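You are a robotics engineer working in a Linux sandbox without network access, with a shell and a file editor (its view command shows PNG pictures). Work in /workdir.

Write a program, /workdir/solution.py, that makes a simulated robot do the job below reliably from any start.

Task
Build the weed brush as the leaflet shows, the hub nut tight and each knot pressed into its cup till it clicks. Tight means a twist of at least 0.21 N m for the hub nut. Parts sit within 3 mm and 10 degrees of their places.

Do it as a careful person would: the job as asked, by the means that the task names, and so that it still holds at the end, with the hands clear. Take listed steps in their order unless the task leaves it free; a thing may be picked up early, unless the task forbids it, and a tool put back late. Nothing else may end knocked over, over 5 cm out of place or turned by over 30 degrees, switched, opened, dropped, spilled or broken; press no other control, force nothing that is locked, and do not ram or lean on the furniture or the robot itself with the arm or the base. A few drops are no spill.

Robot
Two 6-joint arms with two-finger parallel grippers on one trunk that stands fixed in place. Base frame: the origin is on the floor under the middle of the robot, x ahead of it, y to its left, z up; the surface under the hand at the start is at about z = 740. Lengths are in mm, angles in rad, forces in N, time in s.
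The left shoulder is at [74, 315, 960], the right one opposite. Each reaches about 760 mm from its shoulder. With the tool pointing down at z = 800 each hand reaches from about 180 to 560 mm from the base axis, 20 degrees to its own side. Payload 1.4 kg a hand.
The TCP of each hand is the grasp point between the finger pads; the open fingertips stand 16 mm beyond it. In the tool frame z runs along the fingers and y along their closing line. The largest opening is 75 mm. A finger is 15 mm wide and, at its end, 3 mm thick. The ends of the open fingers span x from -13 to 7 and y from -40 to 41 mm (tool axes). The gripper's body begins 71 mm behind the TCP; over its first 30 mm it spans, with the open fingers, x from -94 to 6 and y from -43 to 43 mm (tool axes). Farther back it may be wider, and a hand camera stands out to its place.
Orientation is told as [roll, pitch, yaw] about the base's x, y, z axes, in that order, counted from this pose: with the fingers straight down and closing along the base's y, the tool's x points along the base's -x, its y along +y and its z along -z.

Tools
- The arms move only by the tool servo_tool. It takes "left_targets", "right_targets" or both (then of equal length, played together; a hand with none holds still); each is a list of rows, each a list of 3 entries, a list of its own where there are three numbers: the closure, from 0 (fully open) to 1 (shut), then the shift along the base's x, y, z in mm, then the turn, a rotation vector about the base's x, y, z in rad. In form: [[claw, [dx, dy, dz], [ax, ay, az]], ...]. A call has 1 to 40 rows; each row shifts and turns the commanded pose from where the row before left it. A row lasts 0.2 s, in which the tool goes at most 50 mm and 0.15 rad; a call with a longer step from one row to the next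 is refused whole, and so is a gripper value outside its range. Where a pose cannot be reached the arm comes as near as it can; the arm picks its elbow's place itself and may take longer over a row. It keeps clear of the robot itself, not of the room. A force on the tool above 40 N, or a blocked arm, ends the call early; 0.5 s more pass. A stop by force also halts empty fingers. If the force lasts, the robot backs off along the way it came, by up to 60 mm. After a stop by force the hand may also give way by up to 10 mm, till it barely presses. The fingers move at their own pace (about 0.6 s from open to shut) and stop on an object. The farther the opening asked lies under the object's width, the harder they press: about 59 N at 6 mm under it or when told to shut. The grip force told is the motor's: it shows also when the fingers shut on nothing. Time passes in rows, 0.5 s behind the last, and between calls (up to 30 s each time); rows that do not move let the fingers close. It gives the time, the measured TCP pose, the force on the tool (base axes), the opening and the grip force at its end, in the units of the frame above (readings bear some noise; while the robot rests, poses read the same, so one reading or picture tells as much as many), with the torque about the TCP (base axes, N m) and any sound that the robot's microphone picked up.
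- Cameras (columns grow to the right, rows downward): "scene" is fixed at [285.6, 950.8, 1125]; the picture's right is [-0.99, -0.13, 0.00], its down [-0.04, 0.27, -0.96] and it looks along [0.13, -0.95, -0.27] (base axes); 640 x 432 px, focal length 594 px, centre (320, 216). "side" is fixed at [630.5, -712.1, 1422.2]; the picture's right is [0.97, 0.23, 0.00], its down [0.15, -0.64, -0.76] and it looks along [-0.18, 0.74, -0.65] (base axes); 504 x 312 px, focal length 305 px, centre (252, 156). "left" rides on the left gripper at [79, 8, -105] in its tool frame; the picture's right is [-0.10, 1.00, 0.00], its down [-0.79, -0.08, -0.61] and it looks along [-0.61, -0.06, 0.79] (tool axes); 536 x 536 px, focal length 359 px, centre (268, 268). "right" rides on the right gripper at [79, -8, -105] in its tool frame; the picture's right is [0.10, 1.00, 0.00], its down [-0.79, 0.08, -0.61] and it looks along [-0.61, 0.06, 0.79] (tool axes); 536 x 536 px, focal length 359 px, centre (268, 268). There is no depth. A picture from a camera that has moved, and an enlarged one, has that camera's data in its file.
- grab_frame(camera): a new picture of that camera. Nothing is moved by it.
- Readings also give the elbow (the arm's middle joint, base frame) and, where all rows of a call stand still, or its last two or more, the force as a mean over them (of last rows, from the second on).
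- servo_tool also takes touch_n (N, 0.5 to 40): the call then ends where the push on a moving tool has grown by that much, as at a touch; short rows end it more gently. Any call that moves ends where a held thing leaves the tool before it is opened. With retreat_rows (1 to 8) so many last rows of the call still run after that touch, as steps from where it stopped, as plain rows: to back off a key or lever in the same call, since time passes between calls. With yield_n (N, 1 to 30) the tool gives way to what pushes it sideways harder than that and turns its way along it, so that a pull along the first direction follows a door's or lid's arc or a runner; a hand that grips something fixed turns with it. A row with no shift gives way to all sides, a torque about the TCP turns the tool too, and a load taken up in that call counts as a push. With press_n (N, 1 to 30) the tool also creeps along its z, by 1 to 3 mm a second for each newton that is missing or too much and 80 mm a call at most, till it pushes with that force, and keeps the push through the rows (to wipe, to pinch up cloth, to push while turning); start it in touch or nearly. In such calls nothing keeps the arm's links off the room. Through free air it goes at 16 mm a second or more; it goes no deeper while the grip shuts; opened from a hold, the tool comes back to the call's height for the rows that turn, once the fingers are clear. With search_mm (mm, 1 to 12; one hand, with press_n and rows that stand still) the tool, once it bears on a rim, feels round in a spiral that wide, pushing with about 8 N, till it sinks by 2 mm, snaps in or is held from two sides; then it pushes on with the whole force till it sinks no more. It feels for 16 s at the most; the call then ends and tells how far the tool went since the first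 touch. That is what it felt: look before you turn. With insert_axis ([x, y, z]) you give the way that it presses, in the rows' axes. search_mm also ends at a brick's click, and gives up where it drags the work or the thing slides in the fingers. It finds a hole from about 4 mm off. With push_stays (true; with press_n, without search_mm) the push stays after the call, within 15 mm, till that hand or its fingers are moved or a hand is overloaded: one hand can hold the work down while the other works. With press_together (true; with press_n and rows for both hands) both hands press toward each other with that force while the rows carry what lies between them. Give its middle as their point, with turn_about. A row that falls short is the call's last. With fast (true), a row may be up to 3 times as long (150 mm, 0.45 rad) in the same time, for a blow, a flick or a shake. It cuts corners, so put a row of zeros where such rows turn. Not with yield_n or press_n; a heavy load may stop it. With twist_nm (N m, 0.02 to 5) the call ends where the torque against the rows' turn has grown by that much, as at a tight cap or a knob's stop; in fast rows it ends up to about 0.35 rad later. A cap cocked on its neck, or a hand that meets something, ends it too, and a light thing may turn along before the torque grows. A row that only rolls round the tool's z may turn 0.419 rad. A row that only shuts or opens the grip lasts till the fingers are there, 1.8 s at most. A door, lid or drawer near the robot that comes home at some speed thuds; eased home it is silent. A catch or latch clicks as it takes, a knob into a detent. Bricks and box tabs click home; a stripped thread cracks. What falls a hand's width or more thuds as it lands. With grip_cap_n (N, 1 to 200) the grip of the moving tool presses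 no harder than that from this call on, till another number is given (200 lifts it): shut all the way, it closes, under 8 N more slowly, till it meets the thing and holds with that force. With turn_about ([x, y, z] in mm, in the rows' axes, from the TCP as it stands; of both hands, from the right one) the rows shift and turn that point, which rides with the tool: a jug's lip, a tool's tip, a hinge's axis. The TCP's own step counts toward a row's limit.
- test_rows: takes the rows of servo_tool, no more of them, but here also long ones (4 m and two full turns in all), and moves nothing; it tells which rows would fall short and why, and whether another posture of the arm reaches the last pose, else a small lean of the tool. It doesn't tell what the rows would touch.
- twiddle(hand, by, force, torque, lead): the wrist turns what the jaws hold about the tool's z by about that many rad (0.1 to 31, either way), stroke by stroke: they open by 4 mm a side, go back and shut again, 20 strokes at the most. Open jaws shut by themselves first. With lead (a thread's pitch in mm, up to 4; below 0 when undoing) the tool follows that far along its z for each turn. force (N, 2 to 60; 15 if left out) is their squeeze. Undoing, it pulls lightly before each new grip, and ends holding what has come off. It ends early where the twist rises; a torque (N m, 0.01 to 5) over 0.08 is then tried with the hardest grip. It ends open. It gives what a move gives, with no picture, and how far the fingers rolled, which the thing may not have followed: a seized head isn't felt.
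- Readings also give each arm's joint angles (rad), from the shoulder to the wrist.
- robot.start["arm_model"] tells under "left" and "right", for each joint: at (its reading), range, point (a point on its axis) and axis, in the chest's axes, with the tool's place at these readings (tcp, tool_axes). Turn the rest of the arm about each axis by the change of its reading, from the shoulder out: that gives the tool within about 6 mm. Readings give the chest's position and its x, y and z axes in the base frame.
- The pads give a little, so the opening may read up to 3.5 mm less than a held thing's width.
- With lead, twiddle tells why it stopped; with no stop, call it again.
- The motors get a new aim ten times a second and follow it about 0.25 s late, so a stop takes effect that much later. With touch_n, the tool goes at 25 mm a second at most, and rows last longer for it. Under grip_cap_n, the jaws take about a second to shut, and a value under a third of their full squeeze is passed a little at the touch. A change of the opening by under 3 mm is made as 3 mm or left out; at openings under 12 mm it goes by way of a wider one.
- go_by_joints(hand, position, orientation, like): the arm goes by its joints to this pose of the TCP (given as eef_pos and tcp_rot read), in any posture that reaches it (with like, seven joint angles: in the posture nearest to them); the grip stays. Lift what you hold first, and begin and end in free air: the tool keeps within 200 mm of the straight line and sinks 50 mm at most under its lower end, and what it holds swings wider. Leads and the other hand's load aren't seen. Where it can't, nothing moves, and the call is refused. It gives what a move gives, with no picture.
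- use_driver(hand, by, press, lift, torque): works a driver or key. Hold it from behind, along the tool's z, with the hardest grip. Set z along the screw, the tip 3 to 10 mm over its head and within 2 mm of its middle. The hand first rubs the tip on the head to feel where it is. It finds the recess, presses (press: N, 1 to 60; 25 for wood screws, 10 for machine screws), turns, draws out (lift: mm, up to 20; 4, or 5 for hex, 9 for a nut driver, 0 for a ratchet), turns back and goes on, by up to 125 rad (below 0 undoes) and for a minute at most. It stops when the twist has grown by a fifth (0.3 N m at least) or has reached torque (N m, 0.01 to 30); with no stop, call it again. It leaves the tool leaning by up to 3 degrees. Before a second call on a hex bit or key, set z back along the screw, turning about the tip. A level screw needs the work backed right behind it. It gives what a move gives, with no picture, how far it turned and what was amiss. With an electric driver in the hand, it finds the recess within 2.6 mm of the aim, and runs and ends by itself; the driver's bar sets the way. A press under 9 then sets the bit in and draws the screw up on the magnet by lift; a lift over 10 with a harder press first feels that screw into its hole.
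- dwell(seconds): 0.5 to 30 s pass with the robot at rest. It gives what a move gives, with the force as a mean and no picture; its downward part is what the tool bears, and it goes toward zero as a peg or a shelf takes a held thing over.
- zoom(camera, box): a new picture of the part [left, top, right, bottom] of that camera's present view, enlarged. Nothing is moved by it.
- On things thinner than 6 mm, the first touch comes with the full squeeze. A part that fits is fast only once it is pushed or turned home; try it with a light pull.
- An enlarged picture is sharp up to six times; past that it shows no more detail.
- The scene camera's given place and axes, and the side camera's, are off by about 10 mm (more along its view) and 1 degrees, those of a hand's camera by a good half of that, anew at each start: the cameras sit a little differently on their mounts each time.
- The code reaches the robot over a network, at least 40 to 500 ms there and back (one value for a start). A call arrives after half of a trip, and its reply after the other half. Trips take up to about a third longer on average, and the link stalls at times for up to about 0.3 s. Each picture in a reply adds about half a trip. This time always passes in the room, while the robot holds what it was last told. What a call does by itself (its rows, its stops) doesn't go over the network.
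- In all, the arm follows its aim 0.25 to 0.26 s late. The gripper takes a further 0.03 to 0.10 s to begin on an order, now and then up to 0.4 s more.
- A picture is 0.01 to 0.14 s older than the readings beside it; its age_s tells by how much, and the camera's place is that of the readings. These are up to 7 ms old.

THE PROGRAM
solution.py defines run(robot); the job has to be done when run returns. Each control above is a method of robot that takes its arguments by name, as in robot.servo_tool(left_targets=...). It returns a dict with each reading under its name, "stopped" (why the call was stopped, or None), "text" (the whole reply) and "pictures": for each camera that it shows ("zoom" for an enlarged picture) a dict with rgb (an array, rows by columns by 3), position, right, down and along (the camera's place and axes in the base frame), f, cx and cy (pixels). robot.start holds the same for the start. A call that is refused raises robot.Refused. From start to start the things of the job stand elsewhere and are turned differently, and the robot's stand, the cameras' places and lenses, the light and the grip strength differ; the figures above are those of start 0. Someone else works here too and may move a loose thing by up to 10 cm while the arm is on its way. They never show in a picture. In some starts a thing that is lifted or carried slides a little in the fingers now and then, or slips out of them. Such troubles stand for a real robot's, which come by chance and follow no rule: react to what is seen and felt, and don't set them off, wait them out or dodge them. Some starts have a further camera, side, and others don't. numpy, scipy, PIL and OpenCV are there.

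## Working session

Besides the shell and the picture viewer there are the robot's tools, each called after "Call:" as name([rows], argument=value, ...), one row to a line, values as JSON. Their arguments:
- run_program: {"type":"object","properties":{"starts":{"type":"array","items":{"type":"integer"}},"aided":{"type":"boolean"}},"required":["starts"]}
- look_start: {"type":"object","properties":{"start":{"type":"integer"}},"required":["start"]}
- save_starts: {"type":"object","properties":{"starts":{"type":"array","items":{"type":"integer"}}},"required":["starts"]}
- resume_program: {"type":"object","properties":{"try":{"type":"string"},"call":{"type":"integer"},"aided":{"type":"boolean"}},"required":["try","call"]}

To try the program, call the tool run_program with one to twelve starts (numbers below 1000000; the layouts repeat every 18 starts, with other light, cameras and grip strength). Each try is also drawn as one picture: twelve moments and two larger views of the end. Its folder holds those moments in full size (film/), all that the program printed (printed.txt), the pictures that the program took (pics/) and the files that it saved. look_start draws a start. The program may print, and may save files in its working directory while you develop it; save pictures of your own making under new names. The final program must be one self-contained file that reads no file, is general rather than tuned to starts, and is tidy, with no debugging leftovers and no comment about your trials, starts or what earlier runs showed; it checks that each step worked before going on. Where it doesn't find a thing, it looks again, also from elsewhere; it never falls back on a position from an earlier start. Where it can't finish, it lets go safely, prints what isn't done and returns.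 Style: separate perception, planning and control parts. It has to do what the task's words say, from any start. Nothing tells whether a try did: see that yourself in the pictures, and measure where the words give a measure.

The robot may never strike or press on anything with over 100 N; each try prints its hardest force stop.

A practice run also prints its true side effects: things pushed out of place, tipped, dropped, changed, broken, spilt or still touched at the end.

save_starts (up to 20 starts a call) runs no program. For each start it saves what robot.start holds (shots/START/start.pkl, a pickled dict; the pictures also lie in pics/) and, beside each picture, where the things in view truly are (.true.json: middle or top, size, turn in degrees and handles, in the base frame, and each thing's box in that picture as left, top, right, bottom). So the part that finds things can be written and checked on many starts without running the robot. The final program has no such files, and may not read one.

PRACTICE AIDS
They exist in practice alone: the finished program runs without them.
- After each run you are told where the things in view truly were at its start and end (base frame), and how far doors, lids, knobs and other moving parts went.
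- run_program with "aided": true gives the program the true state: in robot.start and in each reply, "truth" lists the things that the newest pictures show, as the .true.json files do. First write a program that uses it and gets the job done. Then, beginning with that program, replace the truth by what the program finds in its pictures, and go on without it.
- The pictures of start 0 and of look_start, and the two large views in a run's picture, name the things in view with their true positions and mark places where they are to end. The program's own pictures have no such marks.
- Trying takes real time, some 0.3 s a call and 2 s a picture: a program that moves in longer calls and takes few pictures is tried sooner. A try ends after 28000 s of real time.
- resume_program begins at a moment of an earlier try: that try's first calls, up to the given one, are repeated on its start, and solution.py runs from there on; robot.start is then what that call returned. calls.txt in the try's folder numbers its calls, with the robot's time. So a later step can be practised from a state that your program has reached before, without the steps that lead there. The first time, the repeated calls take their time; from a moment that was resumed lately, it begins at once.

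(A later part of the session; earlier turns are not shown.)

```bash
cd /workdir && cat src/70_scout.py src/80_job.py
```

```text
# ======================================================================================
# The job, first half: getting to know the arms and the bench
# ======================================================================================

class Scout:
    """Moves the hands about the bench and keeps the list of what lies on it."""

    def __init__(self, robot):
        self.rig = Rig(robot)
        self.hands = self.rig.hands
        self.models = {name: hand.model for name, hand in self.hands.items()}
        self.bench = None
        self.surveys = 0

    def partner(self, hand):
        return self.hands[other_hand(hand.name)]

    def move(self, hand, goal, rest=0):
        """Takes a hand to a pose on a way that is clear of the bench and of the other arm."""
        path = plan_route(self.bench, hand.model, hand.angles, goal, hand.balls, self.partner(hand).limb)
        if path is None:
            raise Trouble(f"the {hand.name} hand finds no clear way")
        hand.follow(path, rest=rest)

    def send_home(self, hand):
        home = rest_pose(hand.model)
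        if hand.off(home) > 30:
            self.move(hand, home)

    def reach(self, hand, goal, rest=0):
        """Takes a hand to a pose after the other has made room."""
        self.send_home(self.partner(hand))
        self.move(hand, goal, rest)

    # ---- calibration

    def seek_disc(self, hand):
        """Looks along the bench, from high up, until the disc shows."""
        for x, y in itertools.product((480, 400, 580), (0, 150, -150)):
            spot = np.array([x, y, BOARD_Z])
            poses = [aimed_pose(hand.model, spot, 430, lean * DEG) for lean in range(5, 50, 5)]
            reachable = [tool for tool in poses if hand.model.slack(tool) > 5 * DEG]
            if reachable:
                hand.swing(reachable[0], rest=2)
                view = hand.look()
                found = find_disc(view, spot)
                if found:
                    return view, found[0]
        raise Trouble("the disc is not to be seen")

    def prepare(self):
        """Learns from the disc, the racks and the fingers where the hands truly are, then finds the parts."""
        self.rig.servo({name: hand.rows(hand.swing_path(rest_pose(hand.model))) for name, hand in self.hands.items()})
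        views, mounts = [], {}
        for name, hand in self.hands.items():
            view, disc = self.seek_disc(hand)
            own = [view]
            for tool in calibration_poses(hand.model, disc[:3, 3]):
                hand.swing(tool, rest=2)
                own.append(hand.look())
            hand.swing(shifted(hand.tool, 50 * UP), rest_pose(hand.model))
            hand.model.mount = mounts[name] = fit_mount(own)
            views += own
        views = [view for view in views if place_by_disc(view, disc)]
        for name in HANDS:
            if sum(view.model.hand == name for view in views) < 4:
                raise Trouble(f"the {name} camera does not show the disc well enough")
        board = face_board(views[::2], disc)
        sightings = list(filter(None, (sight_board(view, board) for view in views)))
        board = calibrate(self.models, mounts, sightings, board)
        views = self.sweep(board)
        for view in views:
            align_with_racks(view, board)
            sightings += filter(None, [sight_board(view, board, reach=5)])
        self.bench = Bench(calibrate(self.models, mounts, sightings, board))
        for view in views:
            view.place()
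        review(self.bench, views, level_spots(self.bench, 3.0))

    # ---- looking for parts

    def sweep(self, board):
        """Overlapping pictures of the whole board, each time from other places."""
        offset, distance, roll = [((0, 0), 280, 0), ((35, 45), 265, 35), ((-25, -40), 265, -35)][self.surveys % 3]
        self.surveys += 1
        views = []
        for name, hand in self.hands.items():
            for spot in survey_spots(name, board, offset):
                tool = viewing_pose(hand.model, spot, distance, roll * DEG)
                if tool is not None:
                    hand.swing(tool, rest=3)
                    views.append(hand.look_closely(spot, 125))
            hand.swing(rest_pose(hand.model))
        return views

    def survey(self):
        for hand in self.hands.values():
            hand.set_opening(FULL_OPENING)
            self.send_home(hand)
        review(self.bench, self.sweep(self.bench.board), level_spots(self.bench, 3.0))

    def look_about(self, point):
        """Brings the list up to date round a point where a part went missing."""
        hand = self.hands["left" if point[1] > 0 else "right"]
        hand.set_opening(FULL_OPENING)
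        views = []
        for shift, roll in (([30, 45], 30), ([30, -45], -30), ([-55, 0], 0)):
            spot = np.r_[point[:2] + shift, BOARD_Z]
            tool = viewing_pose(hand.model, spot, 280, roll * DEG)
            if tool is not None:
                self.reach(hand, tool, rest=3)
                views.append(hand.look_closely(spot, 125))
        review(self.bench, views, spots_near(self.bench, point, 135))

    def check_disc(self, hand):
        """Looks at the disc from above and notes how it now lies."""
        middle = self.bench.disc[:3, 3]
        for roll in (0, 40, -40):
            tool = viewing_pose(hand.model, middle, 260, roll * DEG)
            if tool is not None:
                self.reach(hand, tool, rest=4)
                motion = disc_motion(hand.look_closely(middle, 125), self.bench, [], 20)
                if motion is not None:
                    self.bench.move_disc(motion)
                    return
        raise Trouble("the disc's cups are not to be seen")

    def loose(self, shape, colour=""):
        """The listed parts of a kind that are yet to be fitted; knots of unknown colour come in where others lack."""
        parts = [part for part in self.bench.listed(shape) if not part.fitted]
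        return [part for part in parts if part.colour == colour] or [part for part in parts if not part.colour]

    def find(self, shape, colour=""):
        """The loose parts of a kind; looks anew if none is listed."""
        if not self.loose(shape, colour):
            self.survey()
        if not self.loose(shape, colour):
            raise Trouble(f"no loose {colour} {shape} is to be seen")
        return self.loose(shape, colour)


# ======================================================================================
# The job: picking up, handing over and setting down
# ======================================================================================

class Handler(Scout):
    """Moves parts from the bench to their places, and tidies up after a mishap."""

    def __init__(self, robot):
        super().__init__(robot)
        self.missed = []         # where parts went missing

    def inspect(self, hand, part, grip):
        """Goes before a grip and looks at the part from close by; gives the grip as it must now be."""
        start = backed(grip.tool, APPROACH)
        hand.set_opening(grip.seat.width + 22)
        stands = [start]
        if part.shape != "knot" or part.failures:
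            stands.insert(0, side_glance(self.bench, hand.model, start, part.middle, hand.balls))
        views, listed = [], replace(part)
        for stand in (stand for stand in stands if stand is not None):
            self.reach(hand, stand, rest=4)
            views.append(hand.look_closely(part.middle, 70))
        review(self.bench, views, spots_near(self.bench, listed.middle, 45))
        if part not in self.bench.parts:
            self.missed.append(listed.middle)
            raise Trouble(f"the {listed.name} is no longer where it was")
        if part.colour != listed.colour:
            raise Trouble(f"a closer look shows a {part.name}")
        grip = renewed_grip(self.bench, hand.model, part, grip)
        if grip is None:
            raise Trouble(f"the {part.name} cannot be taken as planned")
        return grip

    def slide_round(self, hand, tool):
        """Slides the open fingers to a grip; the last steps are short, so that they end well."""
        hand.line(backed(tool, 45), backed(tool, 28), speed=0.5)
        hand.line(backed(tool, 18), speed=0.25)
        hand.line(tool, speed=0.25)
        if hand.off(tool) > 2:
            hand.line(tool)

    def close_in(self, hand, part, grip):
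        """Shuts the fingers round a part; backs away if they do not get it."""
        hand.set_opening(grip.opening)
        self.slide_round(hand, grip.tool)
        if hand.off(grip.tool) > 4 or not hand.take(part, grip.seat):
            hand.grip(grip.opening)
            hand.line(backed(grip.tool, APPROACH), speed=0.6)
            return False
        return True

    def pick(self, part, grip):
        """Takes a part from the bench; gives the hand that holds it."""
        hand = self.hands[grip.hand]
        try:
            if not self.close_in(hand, part, self.inspect(hand, part, grip)):
                raise Trouble(f"the {hand.name} hand did not get hold of the {part.name}")
        except Trouble:
            part.failures, part.tried = part.failures + 1, (*part.tried, grip.tool)
            raise
        self.bench.parts.remove(part)
        hand.line(shifted(hand.tool, 17 * UP), speed=0.4)
        return hand

    def sight_held(self, holder, views):
        """Corrects a held part's pose by pictures from the hands."""
        guess, hiding = holder.part, gripper_bodies(holder.tool, holder.opening, 2)
        cues = [Cues(view, guess.middle).behind([] if view.model is holder.model else hiding) for view in views]
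        fit, clearness = seen_in_hand(guess, holder.seat.height, cues)
        if clearness > 0.3:
            holder.held = fit.moved(inverse(holder.tool))

    def hand_over(self, giver, seat, leans):
        """The other hand takes a held knot by a seat; leans are the costs of its leans for a grip by the head."""
        taker = self.partner(giver)
        angles = LEANS if seat is HEAD else SIDE_ON[seat][::4]
        costs = leans if seat is HEAD else abs(np.cos(angles))
        plan = plan_handover(self.bench, giver.model, taker.model, giver.held, giver.opening, seat, angles, costs)
        if plan is None:
            raise Trouble("the hands find no way to meet")
        self.reach(giver, plan.giver)
        taker.set_opening(plan.grip.opening)
        self.move(taker, backed(plan.grip.tool, APPROACH), rest=4)
        for _ in range(2):
            self.sight_held(giver, [taker.look_closely(giver.part.surface(61), 15)])
            tools = grip_poses(giver.part, seat, np.arange(360) * DEG, plan.grip.angle)
            if self.close_in(taker, giver.part, replace(plan.grip, tool=tools[turn_between(tools, plan.grip.tool).argmin()])):
                giver.release(12)
                giver.line(backed(giver.tool, APPROACH))
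                return taker
        raise Trouble(f"the {taker.name} hand did not get hold of the {giver.held.name}")

    def placing(self, hand, goal, hover, near=None):
        tool = best_placing(self.bench, hand.model, hand.held, goal, hand.opening, hover, near)
        if tool is None:
            raise Trouble(f"the {hand.name} hand cannot bring the {hand.held.name} to its place")
        return tool

    def post_watcher(self, hand, point):
        """Sets the other hand where its camera sees a point from another side."""
        watcher = self.partner(hand)
        tool = watching_pose(self.bench, watcher.model, point, hand.limb, carry(hand.tool, hand.model.mount[:3, 3]))
        if tool is None:
            raise Trouble(f"the {watcher.name} hand finds no place to watch from")
        watcher.set_opening(FULL_OPENING)
        self.move(watcher, tool, rest=4)

    def aim(self, hand, goal):
        """Looks at the held part and the disc from two sides; gives the goal as the pictures show it."""
        points = [hand.part.foot, hand.part.at(goal.length), goal.at(CUP_DEPTH)]
        own, other = (viewer.look_closely(points, 30 if goal.shape == "knot" else 65) for viewer in (hand, self.partner(hand)))
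        hiding = [hand.part.surface(61), *gripper_bodies(hand.tool, hand.opening, 2)]
        motion = disc_motion(own, self.bench, hiding, 7)
        if motion is not None:
            self.bench.move_disc(motion)
            goal = goal.moved(motion)
        motion = disc_motion(other, self.bench, hiding, 7)
        if motion is not None:
            other.place(inverse(motion) @ other.camera)
        self.sight_held(hand, [own, other])
        return goal

    def height_over(self, hand, goal):
        return hand.part.foot[2] - goal.foot[2]

    def enter(self, hand, goal, depth, hover):
        """Lowers the held part into its place, which it enters at a depth over its goal; gives the goal and its tool pose."""
        self.reach(hand, shifted(self.placing(hand, goal, hover), hover * UP))
        self.post_watcher(hand, goal.at(depth + 8))
        for twist in (0, 0, 0, 4, -4, 8, -8, 0):
            goal = self.aim(hand, goal)
            twisted = goal.moved(nudged(np.eye(4), np.r_[twist * DEG * UP, 0, 0, 0], goal.foot))
            tool = self.placing(hand, twisted, hover, hand.tool)
            if turn_between(tool, hand.tool) > 9 * DEG:
                self.move(hand, shifted(tool, hover * UP), rest=4)
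                continue
            hand.line(shifted(tool, (hover - 9) * UP), speed=0.25, rest=1)
            hand.bear(shifted(tool, (depth - 6) * UP), 0, speed=0.15)
            if self.height_over(hand, goal) > depth - 3:
                hand.bear(shifted(tool, (depth - 3) * UP), 3, speed=0.15)
            if self.height_over(hand, goal) < depth - 3:
                return goal, tool
            hand.line(shifted(hand.tool, 4 * UP), shifted(tool, hover * UP), speed=0.3, rest=3)
        raise Trouble(f"the {hand.held.name} does not go into its place")

    def let_go(self, hand, place=None):
        """Opens the fingers and backs away; a place is where the part is known to be."""
        part = hand.release()
        self.bench.parts.append(replace(part, foot=place.foot, axis=place.axis) if place else part)
        hand.line(backed(hand.tool, 45), speed=0.6)

    # ---- after a mishap

    def lay_down(self, hand):
        """Puts a held part on a free spot of the board."""
        hand.held = replace(hand.held, corner=None, failures=hand.held.failures + 1)
        for place in places_to_lay(self.bench, hand.held):
            tool = best_placing(self.bench, hand.model, hand.held, place.moved(pose(np.eye(3), 2 * UP)), hand.opening, 35)
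            if tool is not None:
                self.reach(hand, shifted(tool, 35 * UP))
                hand.line(shifted(tool, 14 * UP), speed=0.4)
                hand.bear(shifted(tool, -5 * UP), 0, speed=0.2)
                self.let_go(hand)
                return
        raise Trouble(f"there is no free spot for the {hand.held.name}")

    def draw_back(self, hand):
        """Takes a hand out of a tight place: a held part straight up, empty fingers along their length."""
        if hand.held and hand.held.fitted:
            self.let_go(hand)
        if min(*room(self.bench, hand.limb), gap_between(hand.limb, self.partner(hand).limb)) < 12:
            if not hand.held:
                hand.grip(max(hand.opening, hand.seat.width + 10 if hand.lost else 0))
            away = shifted(hand.tool, 25 * UP) if hand.held else backed(hand.tool, 45)
            if hand.model.slack(away) > 0:
                hand.line(away, speed=0.5)

    def tidy_up(self):
        """Gets both hands empty and clear, and looks for the parts that went missing."""
        hands = sorted(self.hands.values(), key=lambda hand: hand.held is not None)
        if hands[0].held:
            hands[0].release()
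        for hand in hands:
            self.draw_back(hand)
            if hand.lost:
                self.missed.append(hand.lost.middle)
            hand.lost = None
        if hands[1].held:
            self.lay_down(hands[1])
        while self.missed:
            self.look_about(self.missed.pop())


# ======================================================================================
# The job: the steps of the leaflet
# ======================================================================================

FULL_THREAD = 2 * np.pi * THREAD_LENGTH / THREAD_PITCH
TIGHT = 0.21             # N m


class Job(Handler):
    def __init__(self, robot):
        super().__init__(robot)
        self.nut_turn = 0.0

    def carry_to(self, goal, seat, depth, hover):
        """Takes the hub or the nut to the spindle."""
        if any(part.fitted for part in self.bench.listed(goal.shape)):
            return
        part = self.find(goal.shape)[0]
        grip = plan_carry(self.bench, self.models, part, goal, seat)
        if grip is None:
            raise Trouble(f"no hand can bring the {part.name} to its place")
        hand = self.pick(part, grip)
        goal, tool = self.enter(hand, goal, depth, hover)
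        hand.bear(tool, 4)
        self.aim(hand, goal)
        if np.linalg.norm(hand.part.foot - goal.foot) > 4:
            raise Trouble(f"the {part.name} is not down in its place")
        hand.held.fitted = True
        self.let_go(hand, goal)

    def fit_hub(self):
        self.carry_to(seated_hub(self.bench), HUB_RIM, HEXAGON_HEIGHT, 47)

    def set_nut(self):
        self.carry_to(nut_at(self.bench, THREAD_LENGTH), NUT_HEAD, NUT_DEPTH, 27)

    def regrip_nut(self, hand, stroke):
        """Takes the nut anew at the beginning of a stroke; gives the stroke at the nut's present height."""
        height = np.clip(THREAD_LENGTH * (1 - self.nut_turn / FULL_THREAD), 0, THREAD_LENGTH)
        stroke = shifted(stroke, height * UP)
        if hand.held:
            self.bench.parts.append(hand.release(16))
            hand.trace(stroke[max(turn_between(stroke, hand.tool).argmin(), 1)::-1])
        else:
            hand.set_opening(NUT_HEAD.width + 16)
            self.reach(hand, backed(stroke[0], APPROACH))
            self.slide_round(hand, stroke[0])
        nut, = self.bench.listed("nut")
        nut.foot, nut.axis = nut_at(self.bench, height).foot, UP
        taken = hand.take(nut, NUT_HEAD)
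        if taken or hand.opening < NUT_HEAD.width - 8:
            self.bench.parts.remove(nut)
        if not taken:
            hand.grip(NUT_HEAD.width + 16)
            raise Trouble("the fingers miss the nut")
        return stroke

    def turn_nut(self, hand, stroke, sense):
        """One stroke, clockwise for a sense of 1; tells whether the twist cut it short.

        A light push lets the thread take; a firmer one near the seat keeps the disc from turning along.
        """
        stroke = self.regrip_nut(hand, stroke[::sense])
        share = self.nut_turn / FULL_THREAD
        push = None if sense < 0 or 0.15 < share < 0.85 else 2 if share < 0.5 else 6
        if push:
            hand.bear(hand.tool, push, speed=0.6)
        stopped = hand.trace(stroke, push=push, twist_nm=0.15 if sense > 0 else 0.6, may_stop="torque")
        self.nut_turn += sense * STROKE_STEP * turn_between(stroke, hand.tool).argmin()
        return stopped

    def pull_tight(self, hand, stroke):
        """Turns the seated nut on by small steps till the twist is ample or grows no more; gives that twist."""
        self.regrip_nut(hand, stroke)
        hand.bear(hand.tool, 8, speed=0.6)
        twists = [0.0, 0.0]
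        for _ in range(10):
            turned = nudged(hand.tool, np.r_[-STROKE_STEP * UP, 0, 0, 0], hand.part.foot)
            hand.follow(hand.swing_path(turned), rest=3, push=8)
            twists.append(hand.reading("moment")[2])
            if len(twists) > 4 and (twists[-1] > TIGHT + 0.15 or TIGHT < twists[-1] < twists[-3] + 0.04):
                break
        return max(twists)

    def tighten_nut(self):
        self.set_nut()
        name, stroke = plan_strokes(self.bench, self.models)
        hand, jams = self.hands[name], 0
        if len(stroke) < 12:
            raise Trouble("no hand can turn the nut")
        while self.nut_turn < 1.6 * FULL_THREAD and jams < 3:
            if not self.turn_nut(hand, stroke, 1):
                jams = 0
            elif self.nut_turn < 0.7 * FULL_THREAD:
                jams += 1
            elif self.pull_tight(hand, stroke) > TIGHT + 0.04:
                self.let_go(hand, nut_at(self.bench, 0))
                return
        for _ in range(int(min(self.nut_turn, FULL_THREAD) / (STROKE_STEP * len(stroke))) + 2 if jams else 0):
            self.turn_nut(hand, stroke, -1)
        self.nut_turn = 0.0
        raise Trouble("the nut runs askew" if jams else "the nut does not take the thread")

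    def press_home(self, hand, goal, tool):
        """Pushes a knot that stands in its cup ever harder till it clicks; a light pull tells if a click went unheard."""
        for push in (5, 17, 20, 23, 26):
            hand.bear(shifted(tool, UP), push, speed=0.5)
            if hand.held.fitted:
                break
        else:
            hand.bear(tool, -4)
            if self.height_over(hand, goal) > 6:
                raise Trouble(f"the {hand.held.name} does not click")
            hand.held.fitted = True
        self.let_go(hand, goal)

    def fit_knot(self, colour, number):
        """Brings the count of pressed-in knots of a colour up to a number."""
        cups = self.bench.free_cups(colour)
        if CUP_COLOURS.count(colour) - len(cups) >= number:
            return
        errand = next_errand(self.bench, self.models, self.find("knot", colour), cups)
        if errand is None:
            raise Trouble(f"no hand can bring a {colour} knot to a cup")
        holder = self.pick(errand.knot, errand.grip)
        for seat in errand.passes:
            holder = self.hand_over(holder, seat, errand.leans)
        self.press_home(holder, *self.enter(holder, seated_knot(self.bench, errand.cup), CUP_DEPTH, 29))

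    def steps(self):
        """What is to be done, in the leaflet's order."""
        return [("put the drive hub on", self.fit_hub), ("put the hub nut on", self.set_nut),
                ("tighten the hub nut", self.tighten_nut),
                ("look at the disc", lambda: self.check_disc(self.hands["left"]))] + [
            (f"press in {colour} knot {number}", functools.partial(self.fit_knot, colour, number))
            for colour in COLOURS for number in range(1, 7)]

    def persist(self, step):
        """Tries a step till it works, tidying up and looking anew in between; tells whether it did."""
        for attempt in range(9):
            try:
                self.tidy_up()
                if attempt % 3 == 2:
                    self.survey()
                step()
                return True
            except Trouble as trouble:
                print(f"Trouble: {trouble}.")
        return False

    def leave(self):
        """Puts down what is held and takes the hands away."""
        self.missed.clear()
        for action in (self.tidy_up, *(functools.partial(self.send_home, hand) for hand in self.hands.values())):
            try:
                action()
            except Trouble as trouble:
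                print(f"Trouble: {trouble}.")


def run(robot):
    job = Job(robot)
    try:
        job.prepare()
    except Trouble as trouble:
        print(f"Nothing is done: {trouble}.")
        return
    steps = job.steps()
    while steps and job.persist(steps[0][1]):
        del steps[0]
    job.leave()
    print("Not done: " + ", ".join(name for name, _ in steps) + "." if steps else "The weed brush is built.")
```

```bash
cd /workdir && cat dev/devtools.py dev/e1.py && head -c 3500 runs/030_start18/out.txt
```

```text
import resource,sys,pickle,time,os,glob,traceback
os.environ.setdefault('OMP_NUM_THREADS','1'); os.environ.setdefault('OPENBLAS_NUM_THREADS','1')
sys.path.insert(0,'/workdir'); sys.path.insert(0,'/workdir/dev')
import numpy as np, cv2
import lib
from lib import *
np.set_printoptions(precision=2,suppress=True,linewidth=220,legacy='1.25')
class Recorder:
    "wraps the robot; logs calls compactly to out.txt"
    def __init__(s,robot,n=0): s.r=robot; s.start=robot.start; s.Refused=robot.Refused; s.n=n; s.truth=None; s.t=0
    def __getattr__(s,name):
        def f(**k):
            s.n+=1; r=getattr(s.r,name)(**k)
            if r.get('truth'): s.truth=r['truth']['things'] if isinstance(r['truth'],dict) else r['truth']
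            with open('calls.pkl','ab') as o: pickle.dump((s.n,name,k,{a:b for a,b in r.items() if a not in('pictures','text','arm_model')}),o)
            if name in('zoom','grab_frame'): print(f"    #{s.n} {name} {k['camera']}")
            elif 'time_s' in r:
                s.t=r['time_s']; hs=[h for h in HANDS if h+'_targets' in k or k.get('hand')==h]
                extra=[l for l in r['text'].split('\n') if l and l!=r['stopped'] and not l.startswith(('stops so far','left_','right_','chest','time_s','left joints','right joints'))]
                o={a:b for a,b in k.items() if not a.endswith('targets') and a!='insert_axis'}
                print(f"    #{s.n} t={r['time_s']}",name if name!='servo_tool' else '',*[f"{h[0]}[{len(k.get(h+'_targets',[]))}] p={r[h+'_eef_pos']} F={r[h+'_wrist_force']} Mz={r[h+'_moment'][2]} w={r[h+'_grip_width']}" for h in hs],o or '',r['stopped'] or '',extra or '',flush=True)
            return r
        return f
def begin(robot,n=0):
    sys.stdout=open('out.txt','w',buffering=1); return Recorder(robot,n)
def save_job(job):
    R=job.rig.robot; job.rig.robot=None
    pickle.dump(job,open(f'job_{R.n}.pkl','wb')); job.rig.robot=R; print(f'SAVED job_{R.n} t={R.t} cpu={time.process_time():.0f} rss={resource.getrusage(0).ru_maxrss//1024} clock={time.strftime("%H:%M")}')
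def load_job(robot,path):
    job=pickle.load(open('/workdir/runs/'+path+'.pkl','rb')); R=begin(robot,int(path.split('_')[-1])); job.rig.robot=R
    if 'left_eef_pos' in robot.start: job.rig.reply=robot.start
    for h in job.hands.values():
        if not hasattr(h,'strain'): h.strain=np.zeros(6)
        if not hasattr(h.model,'backlash'): h.model.heading,h.model.backlash=h.model.linkage.solve(told_tool(job.rig.reply,h.name))[0],0.0
    return job,R
def job_from_survey(robot,s):
    S=pickle.load(open(glob.glob(f'/workdir/runs/0[12][90]_start{s}/state.pkl')[0],'rb')); R=begin(robot,77); R.start=S['start']; job=Job(R); job.rig.reply=robot.start
    job.models=S['models']
    for n,h in job.hands.items(): h.model=h.finder.model=job.models[n]
    job.bench=Bench(S['disc']); job.surveys=1; review(job.bench,S['views'],level_spots(job.bench,3.0)); return job,R
OFF=np.array([.8,0,.4])
def versus(R,p):
    "a part against the truth of the newest picture"
    L=[t for t in R.truth or [] if t['name'].endswith(p.shape)]
    txt=f"{p.name} {p.middle} ax={p.axis} tilt={np.degrees(np.arccos(np.clip(p.axis[2],-1,1))):.1f}"
    if p.corner is not None: txt+=f" corner={np.degrees(np.arctan2(p.corner[1],p.corner[0]))%60:.1f}"
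    if L:
        t=min(L,key=lambda t:np.linalg.norm(t['centre']-p.middle)); e=p.middle-OFF-t['centre']
        if np.linalg.norm(e)<25: txt+=f" | ERR {e.round(1)} tilt={t.get('tilt')} yaw={t.get('yaw')} {t['name']}"
    return txt
def instrument(R):
    def wrap(cls,name,after=None,before=None):
        f=getattr(cls,name)
        def g(*a,**k):
            if before: before(*a,**k)
            r=f(*a,**k)
            if after: after(r,*a,**k)
            return r
        setattr(cls,name,g)
    wrap(Handler,'inspect',before=lambda j,h,p,g:print('PICK',h.name,p.name,p.middle,p.axis,'seat',g.seat.height,'angle',round(g.angle/DEG),'open',g.opening,'cost',round(g.cost,1)),
         after=lambda r,j,h,p,g:print('  seen',versus(R,p),'q',round(p.clearness,2),'open',r.opening,'cost',round(r.cost,1)))
    wrap(Hand,'take',after=lambda r,h,p,s:print('  take',r,h.opening,'part in tool',p.moved(inverse(h.tool)).at(s.height),p.moved(inverse(h.tool)).axis))
    wrap(lib,'seen_in_hand',after=lambda r,g,*a:print('  inhand q',round(r[1],2),'dfoot',r[0].foot-g.foot,'dtop',r[0].at(g.length)-g.at(g.length),versus(R,r[0])))
    wrap(lib,'disc_motion',after=lambda r,v,b,*a:print('  disc',None if r is None else (carry(r,b.disc[:3,3])[:2].round(1),round(np.degrees(np.arctan2((r@b.disc)[1,0],(r@b.disc)[0,0])),2)),[(t['centre'],t.get('yaw')) for t in R.truth or [] if 'disc' in t['name']]))
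    wrap(Handler,'height_over',after=lambda r,j,h,g:print('  height',round(r,1),'foot off',(h.part.foot-g.foot)[:2],'axis',h.part.axis))
    wrap(Handler,'enter',before=lambda j,h,g,*a,**k:print('ENTER',h.name,g.foot,'lean',round(np.degrees(np.arccos(-h.held.axis[2])))))
    wrap(Handler,'hand_over',before=lambda j,h,s,l:print('PASS from',h.name,'to seat',s.height))
    wrap(Hand,'line',after=lambda r,h,*g,**k:print('      off',(h.tool[:3,3]-g[-1][:3,3]).round(1),round(turn_between(h.tool,g[-1])/DEG,1),'elbow',round(h.angles[2]/DEG)))
def scene_zoom(robot,p,half,pic,cam='scene'):
    C=told_camera(pic); x=(np.array(p)-C[:3,3])@C[:3,:3]; u=x[:2]/x[2]*pic['f']+[pic['cx'],pic['cy']]; s=half*pic['f']/x[2]
    H,W=pic['rgb'].shape[:2]; u=np.clip(u,[s*1.48,s],[W-s*1.48,H-s])
    return robot.zoom(camera=cam,box=[int(u[0]-s*1.48),int(u[1]-s),int(u[0]+s*1.48),int(u[1]+s)])
def load_pic(path):
    import json; from PIL import Image
    j=json.load(open(path[:-4]+'.json')); j['rgb']=np.array(Image.open(path).convert('RGB')); return j
def rectify(v,c,half,step): return sample(v.rgb,v.project(level_grid(c,half,step)))[::-1]
def calls_of(run):
    out=[]
    with open(f'/workdir/runs/{run}/calls.pkl','rb') as f:
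        try:
            while True: out.append(pickle.load(f))
        except EOFError: return out

def go_on(job,R,first=0,last=99):
    "runs the job's steps, saving after each"
    steps=job.steps()
    for k in range(first,min(last,len(steps))):
        print('=====',k,steps[k][0]); ok=job.persist(steps[k][1]); job.step=k+1
        if not ok: print('GAVE UP'); break
        save_job(job)
    job.leave(); print('END t=',R.t,'free',[job.bench.free_cups(c) for c in COLOURS])
def start_number(): return int(os.getcwd().split('start')[-1].split('/')[0])

class Enough(Exception): pass
def limit_troubles(n):
    "ends the try after n troubles"
    count=[0]; f=Trouble.__init__
    def init(self,*a):
        f(self,*a); count[0]+=1; print('!!!',*a,[x.name for x in traceback.extract_stack()[-9:-1] if x.name!='g'])
        if count[0]>n: raise Enough()
    Trouble.__init__=init
def whole(robot,last=99,troubles=8,resume=None):
    try:
        if resume: job,R=load_job(robot,resume)
        else: R=begin(robot); job=Job(R)
        instrument(R); limit_troubles(troubles)
        if not resume: job.prepare(); job.step=0; print('FOUND',[(c,len(job.loose('knot',c))) for c in COLOURS],len(job.bench.parts)); save_job(job)
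        go_on(job,R,job.step,last)
    except Exception: traceback.print_exc(file=sys.stdout)
from devtools import *
def jac(h):
    L=h.model.linkage; q=h.angles; T=L.forward(q); Ts=L.forward(q+1e-4*np.eye(6))
    return np.c_[(Ts[:,:3,3]-T[:3,3])/1e-4/1000, np.array([turn_vector(t[:3,:3]@T[:3,:3].T) for t in Ts])/1e-4]
def tau(h): return jac(h)@np.r_[h.reading('wrist_force'),h.reading('moment')]
def truth_of(R,p,name='knot'):
    t=min([t for t in R.truth if t['name'].endswith(name)],key=lambda t:np.linalg.norm(t['centre']-p)); return np.array(t['centre']),t.get('tilt'),t.get('yaw')
def rep(R,h,goal,tag,pic=True):
    if pic: h.look_closely([goal.at(11.5),h.part.at(40)],22)
    print(tag,'foot-goal',(h.part.foot-goal.foot).round(1),'ax',(h.part.axis[:2]/DEG).round(1),'strain',(h.strain/DEG).round(2),'tau',tau(h).round(2),'truth',truth_of(R,h.part.middle) if pic else '','model',h.part.middle.round(1))
def run(robot):
  try:
    job,R=load_job(robot,'024_start36/job_194'); instrument(R)
    for h in job.hands.values(): h.strain=np.zeros(6)
    e=next_errand(job.bench,job.models,job.find('knot','white'),job.bench.free_cups('white'))
    h=job.pick(e.knot,e.grip); goal=seated_knot(job.bench,e.cup)
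    job.reach(h,shifted(job.placing(h,goal,29),29*UP),rest=4); goal=job.aim(h,goal); job.goal=goal; save_job(job)
    tool=job.placing(h,goal,29,h.tool)
    out=unit((goal.foot-h.model.linkage.base)*[1,1,0]); side=np.cross(UP,out); print('out',out)
    for a,b in [(-5,0),(-3,0),(-2,0),(-1,0),(0,0),(1,0),(2,0),(3,0),(4,0),(0,2),(0,3),(0,-2),(0,-3)]:
        T=shifted(tool,a*out+b*side); print('TRY',a,b)
        h.line(shifted(h.tool,(27-(h.part.foot[2]-goal.foot[2]))*UP),shifted(T,27*UP),speed=0.4)
        h.line(shifted(T,14*UP),speed=0.25,rest=2); rep(R,h,goal,' above')
        h.bear(h.model.angles_for(shifted(T,8*UP))+h.strain_for(-2.5*UP,h.part.foot),speed=0.15); rep(R,h,goal,' down')
    h.line(shifted(h.tool,20*UP),speed=0.4); save_job(job)
  except Exception: traceback.print_exc(file=sys.stdout)
left hand would fall short: row 29, 30 (row 29: the arm would meet the robot's body; short by 5.0 mm and 0.0 rad; no clear posture reaches the last pose from here; it does with the tool turned by [-0.209, 0.157, 0.052] rad about the base axes)
every row is in reach
every row is in reach
every row is in reach
every row is in reach
```

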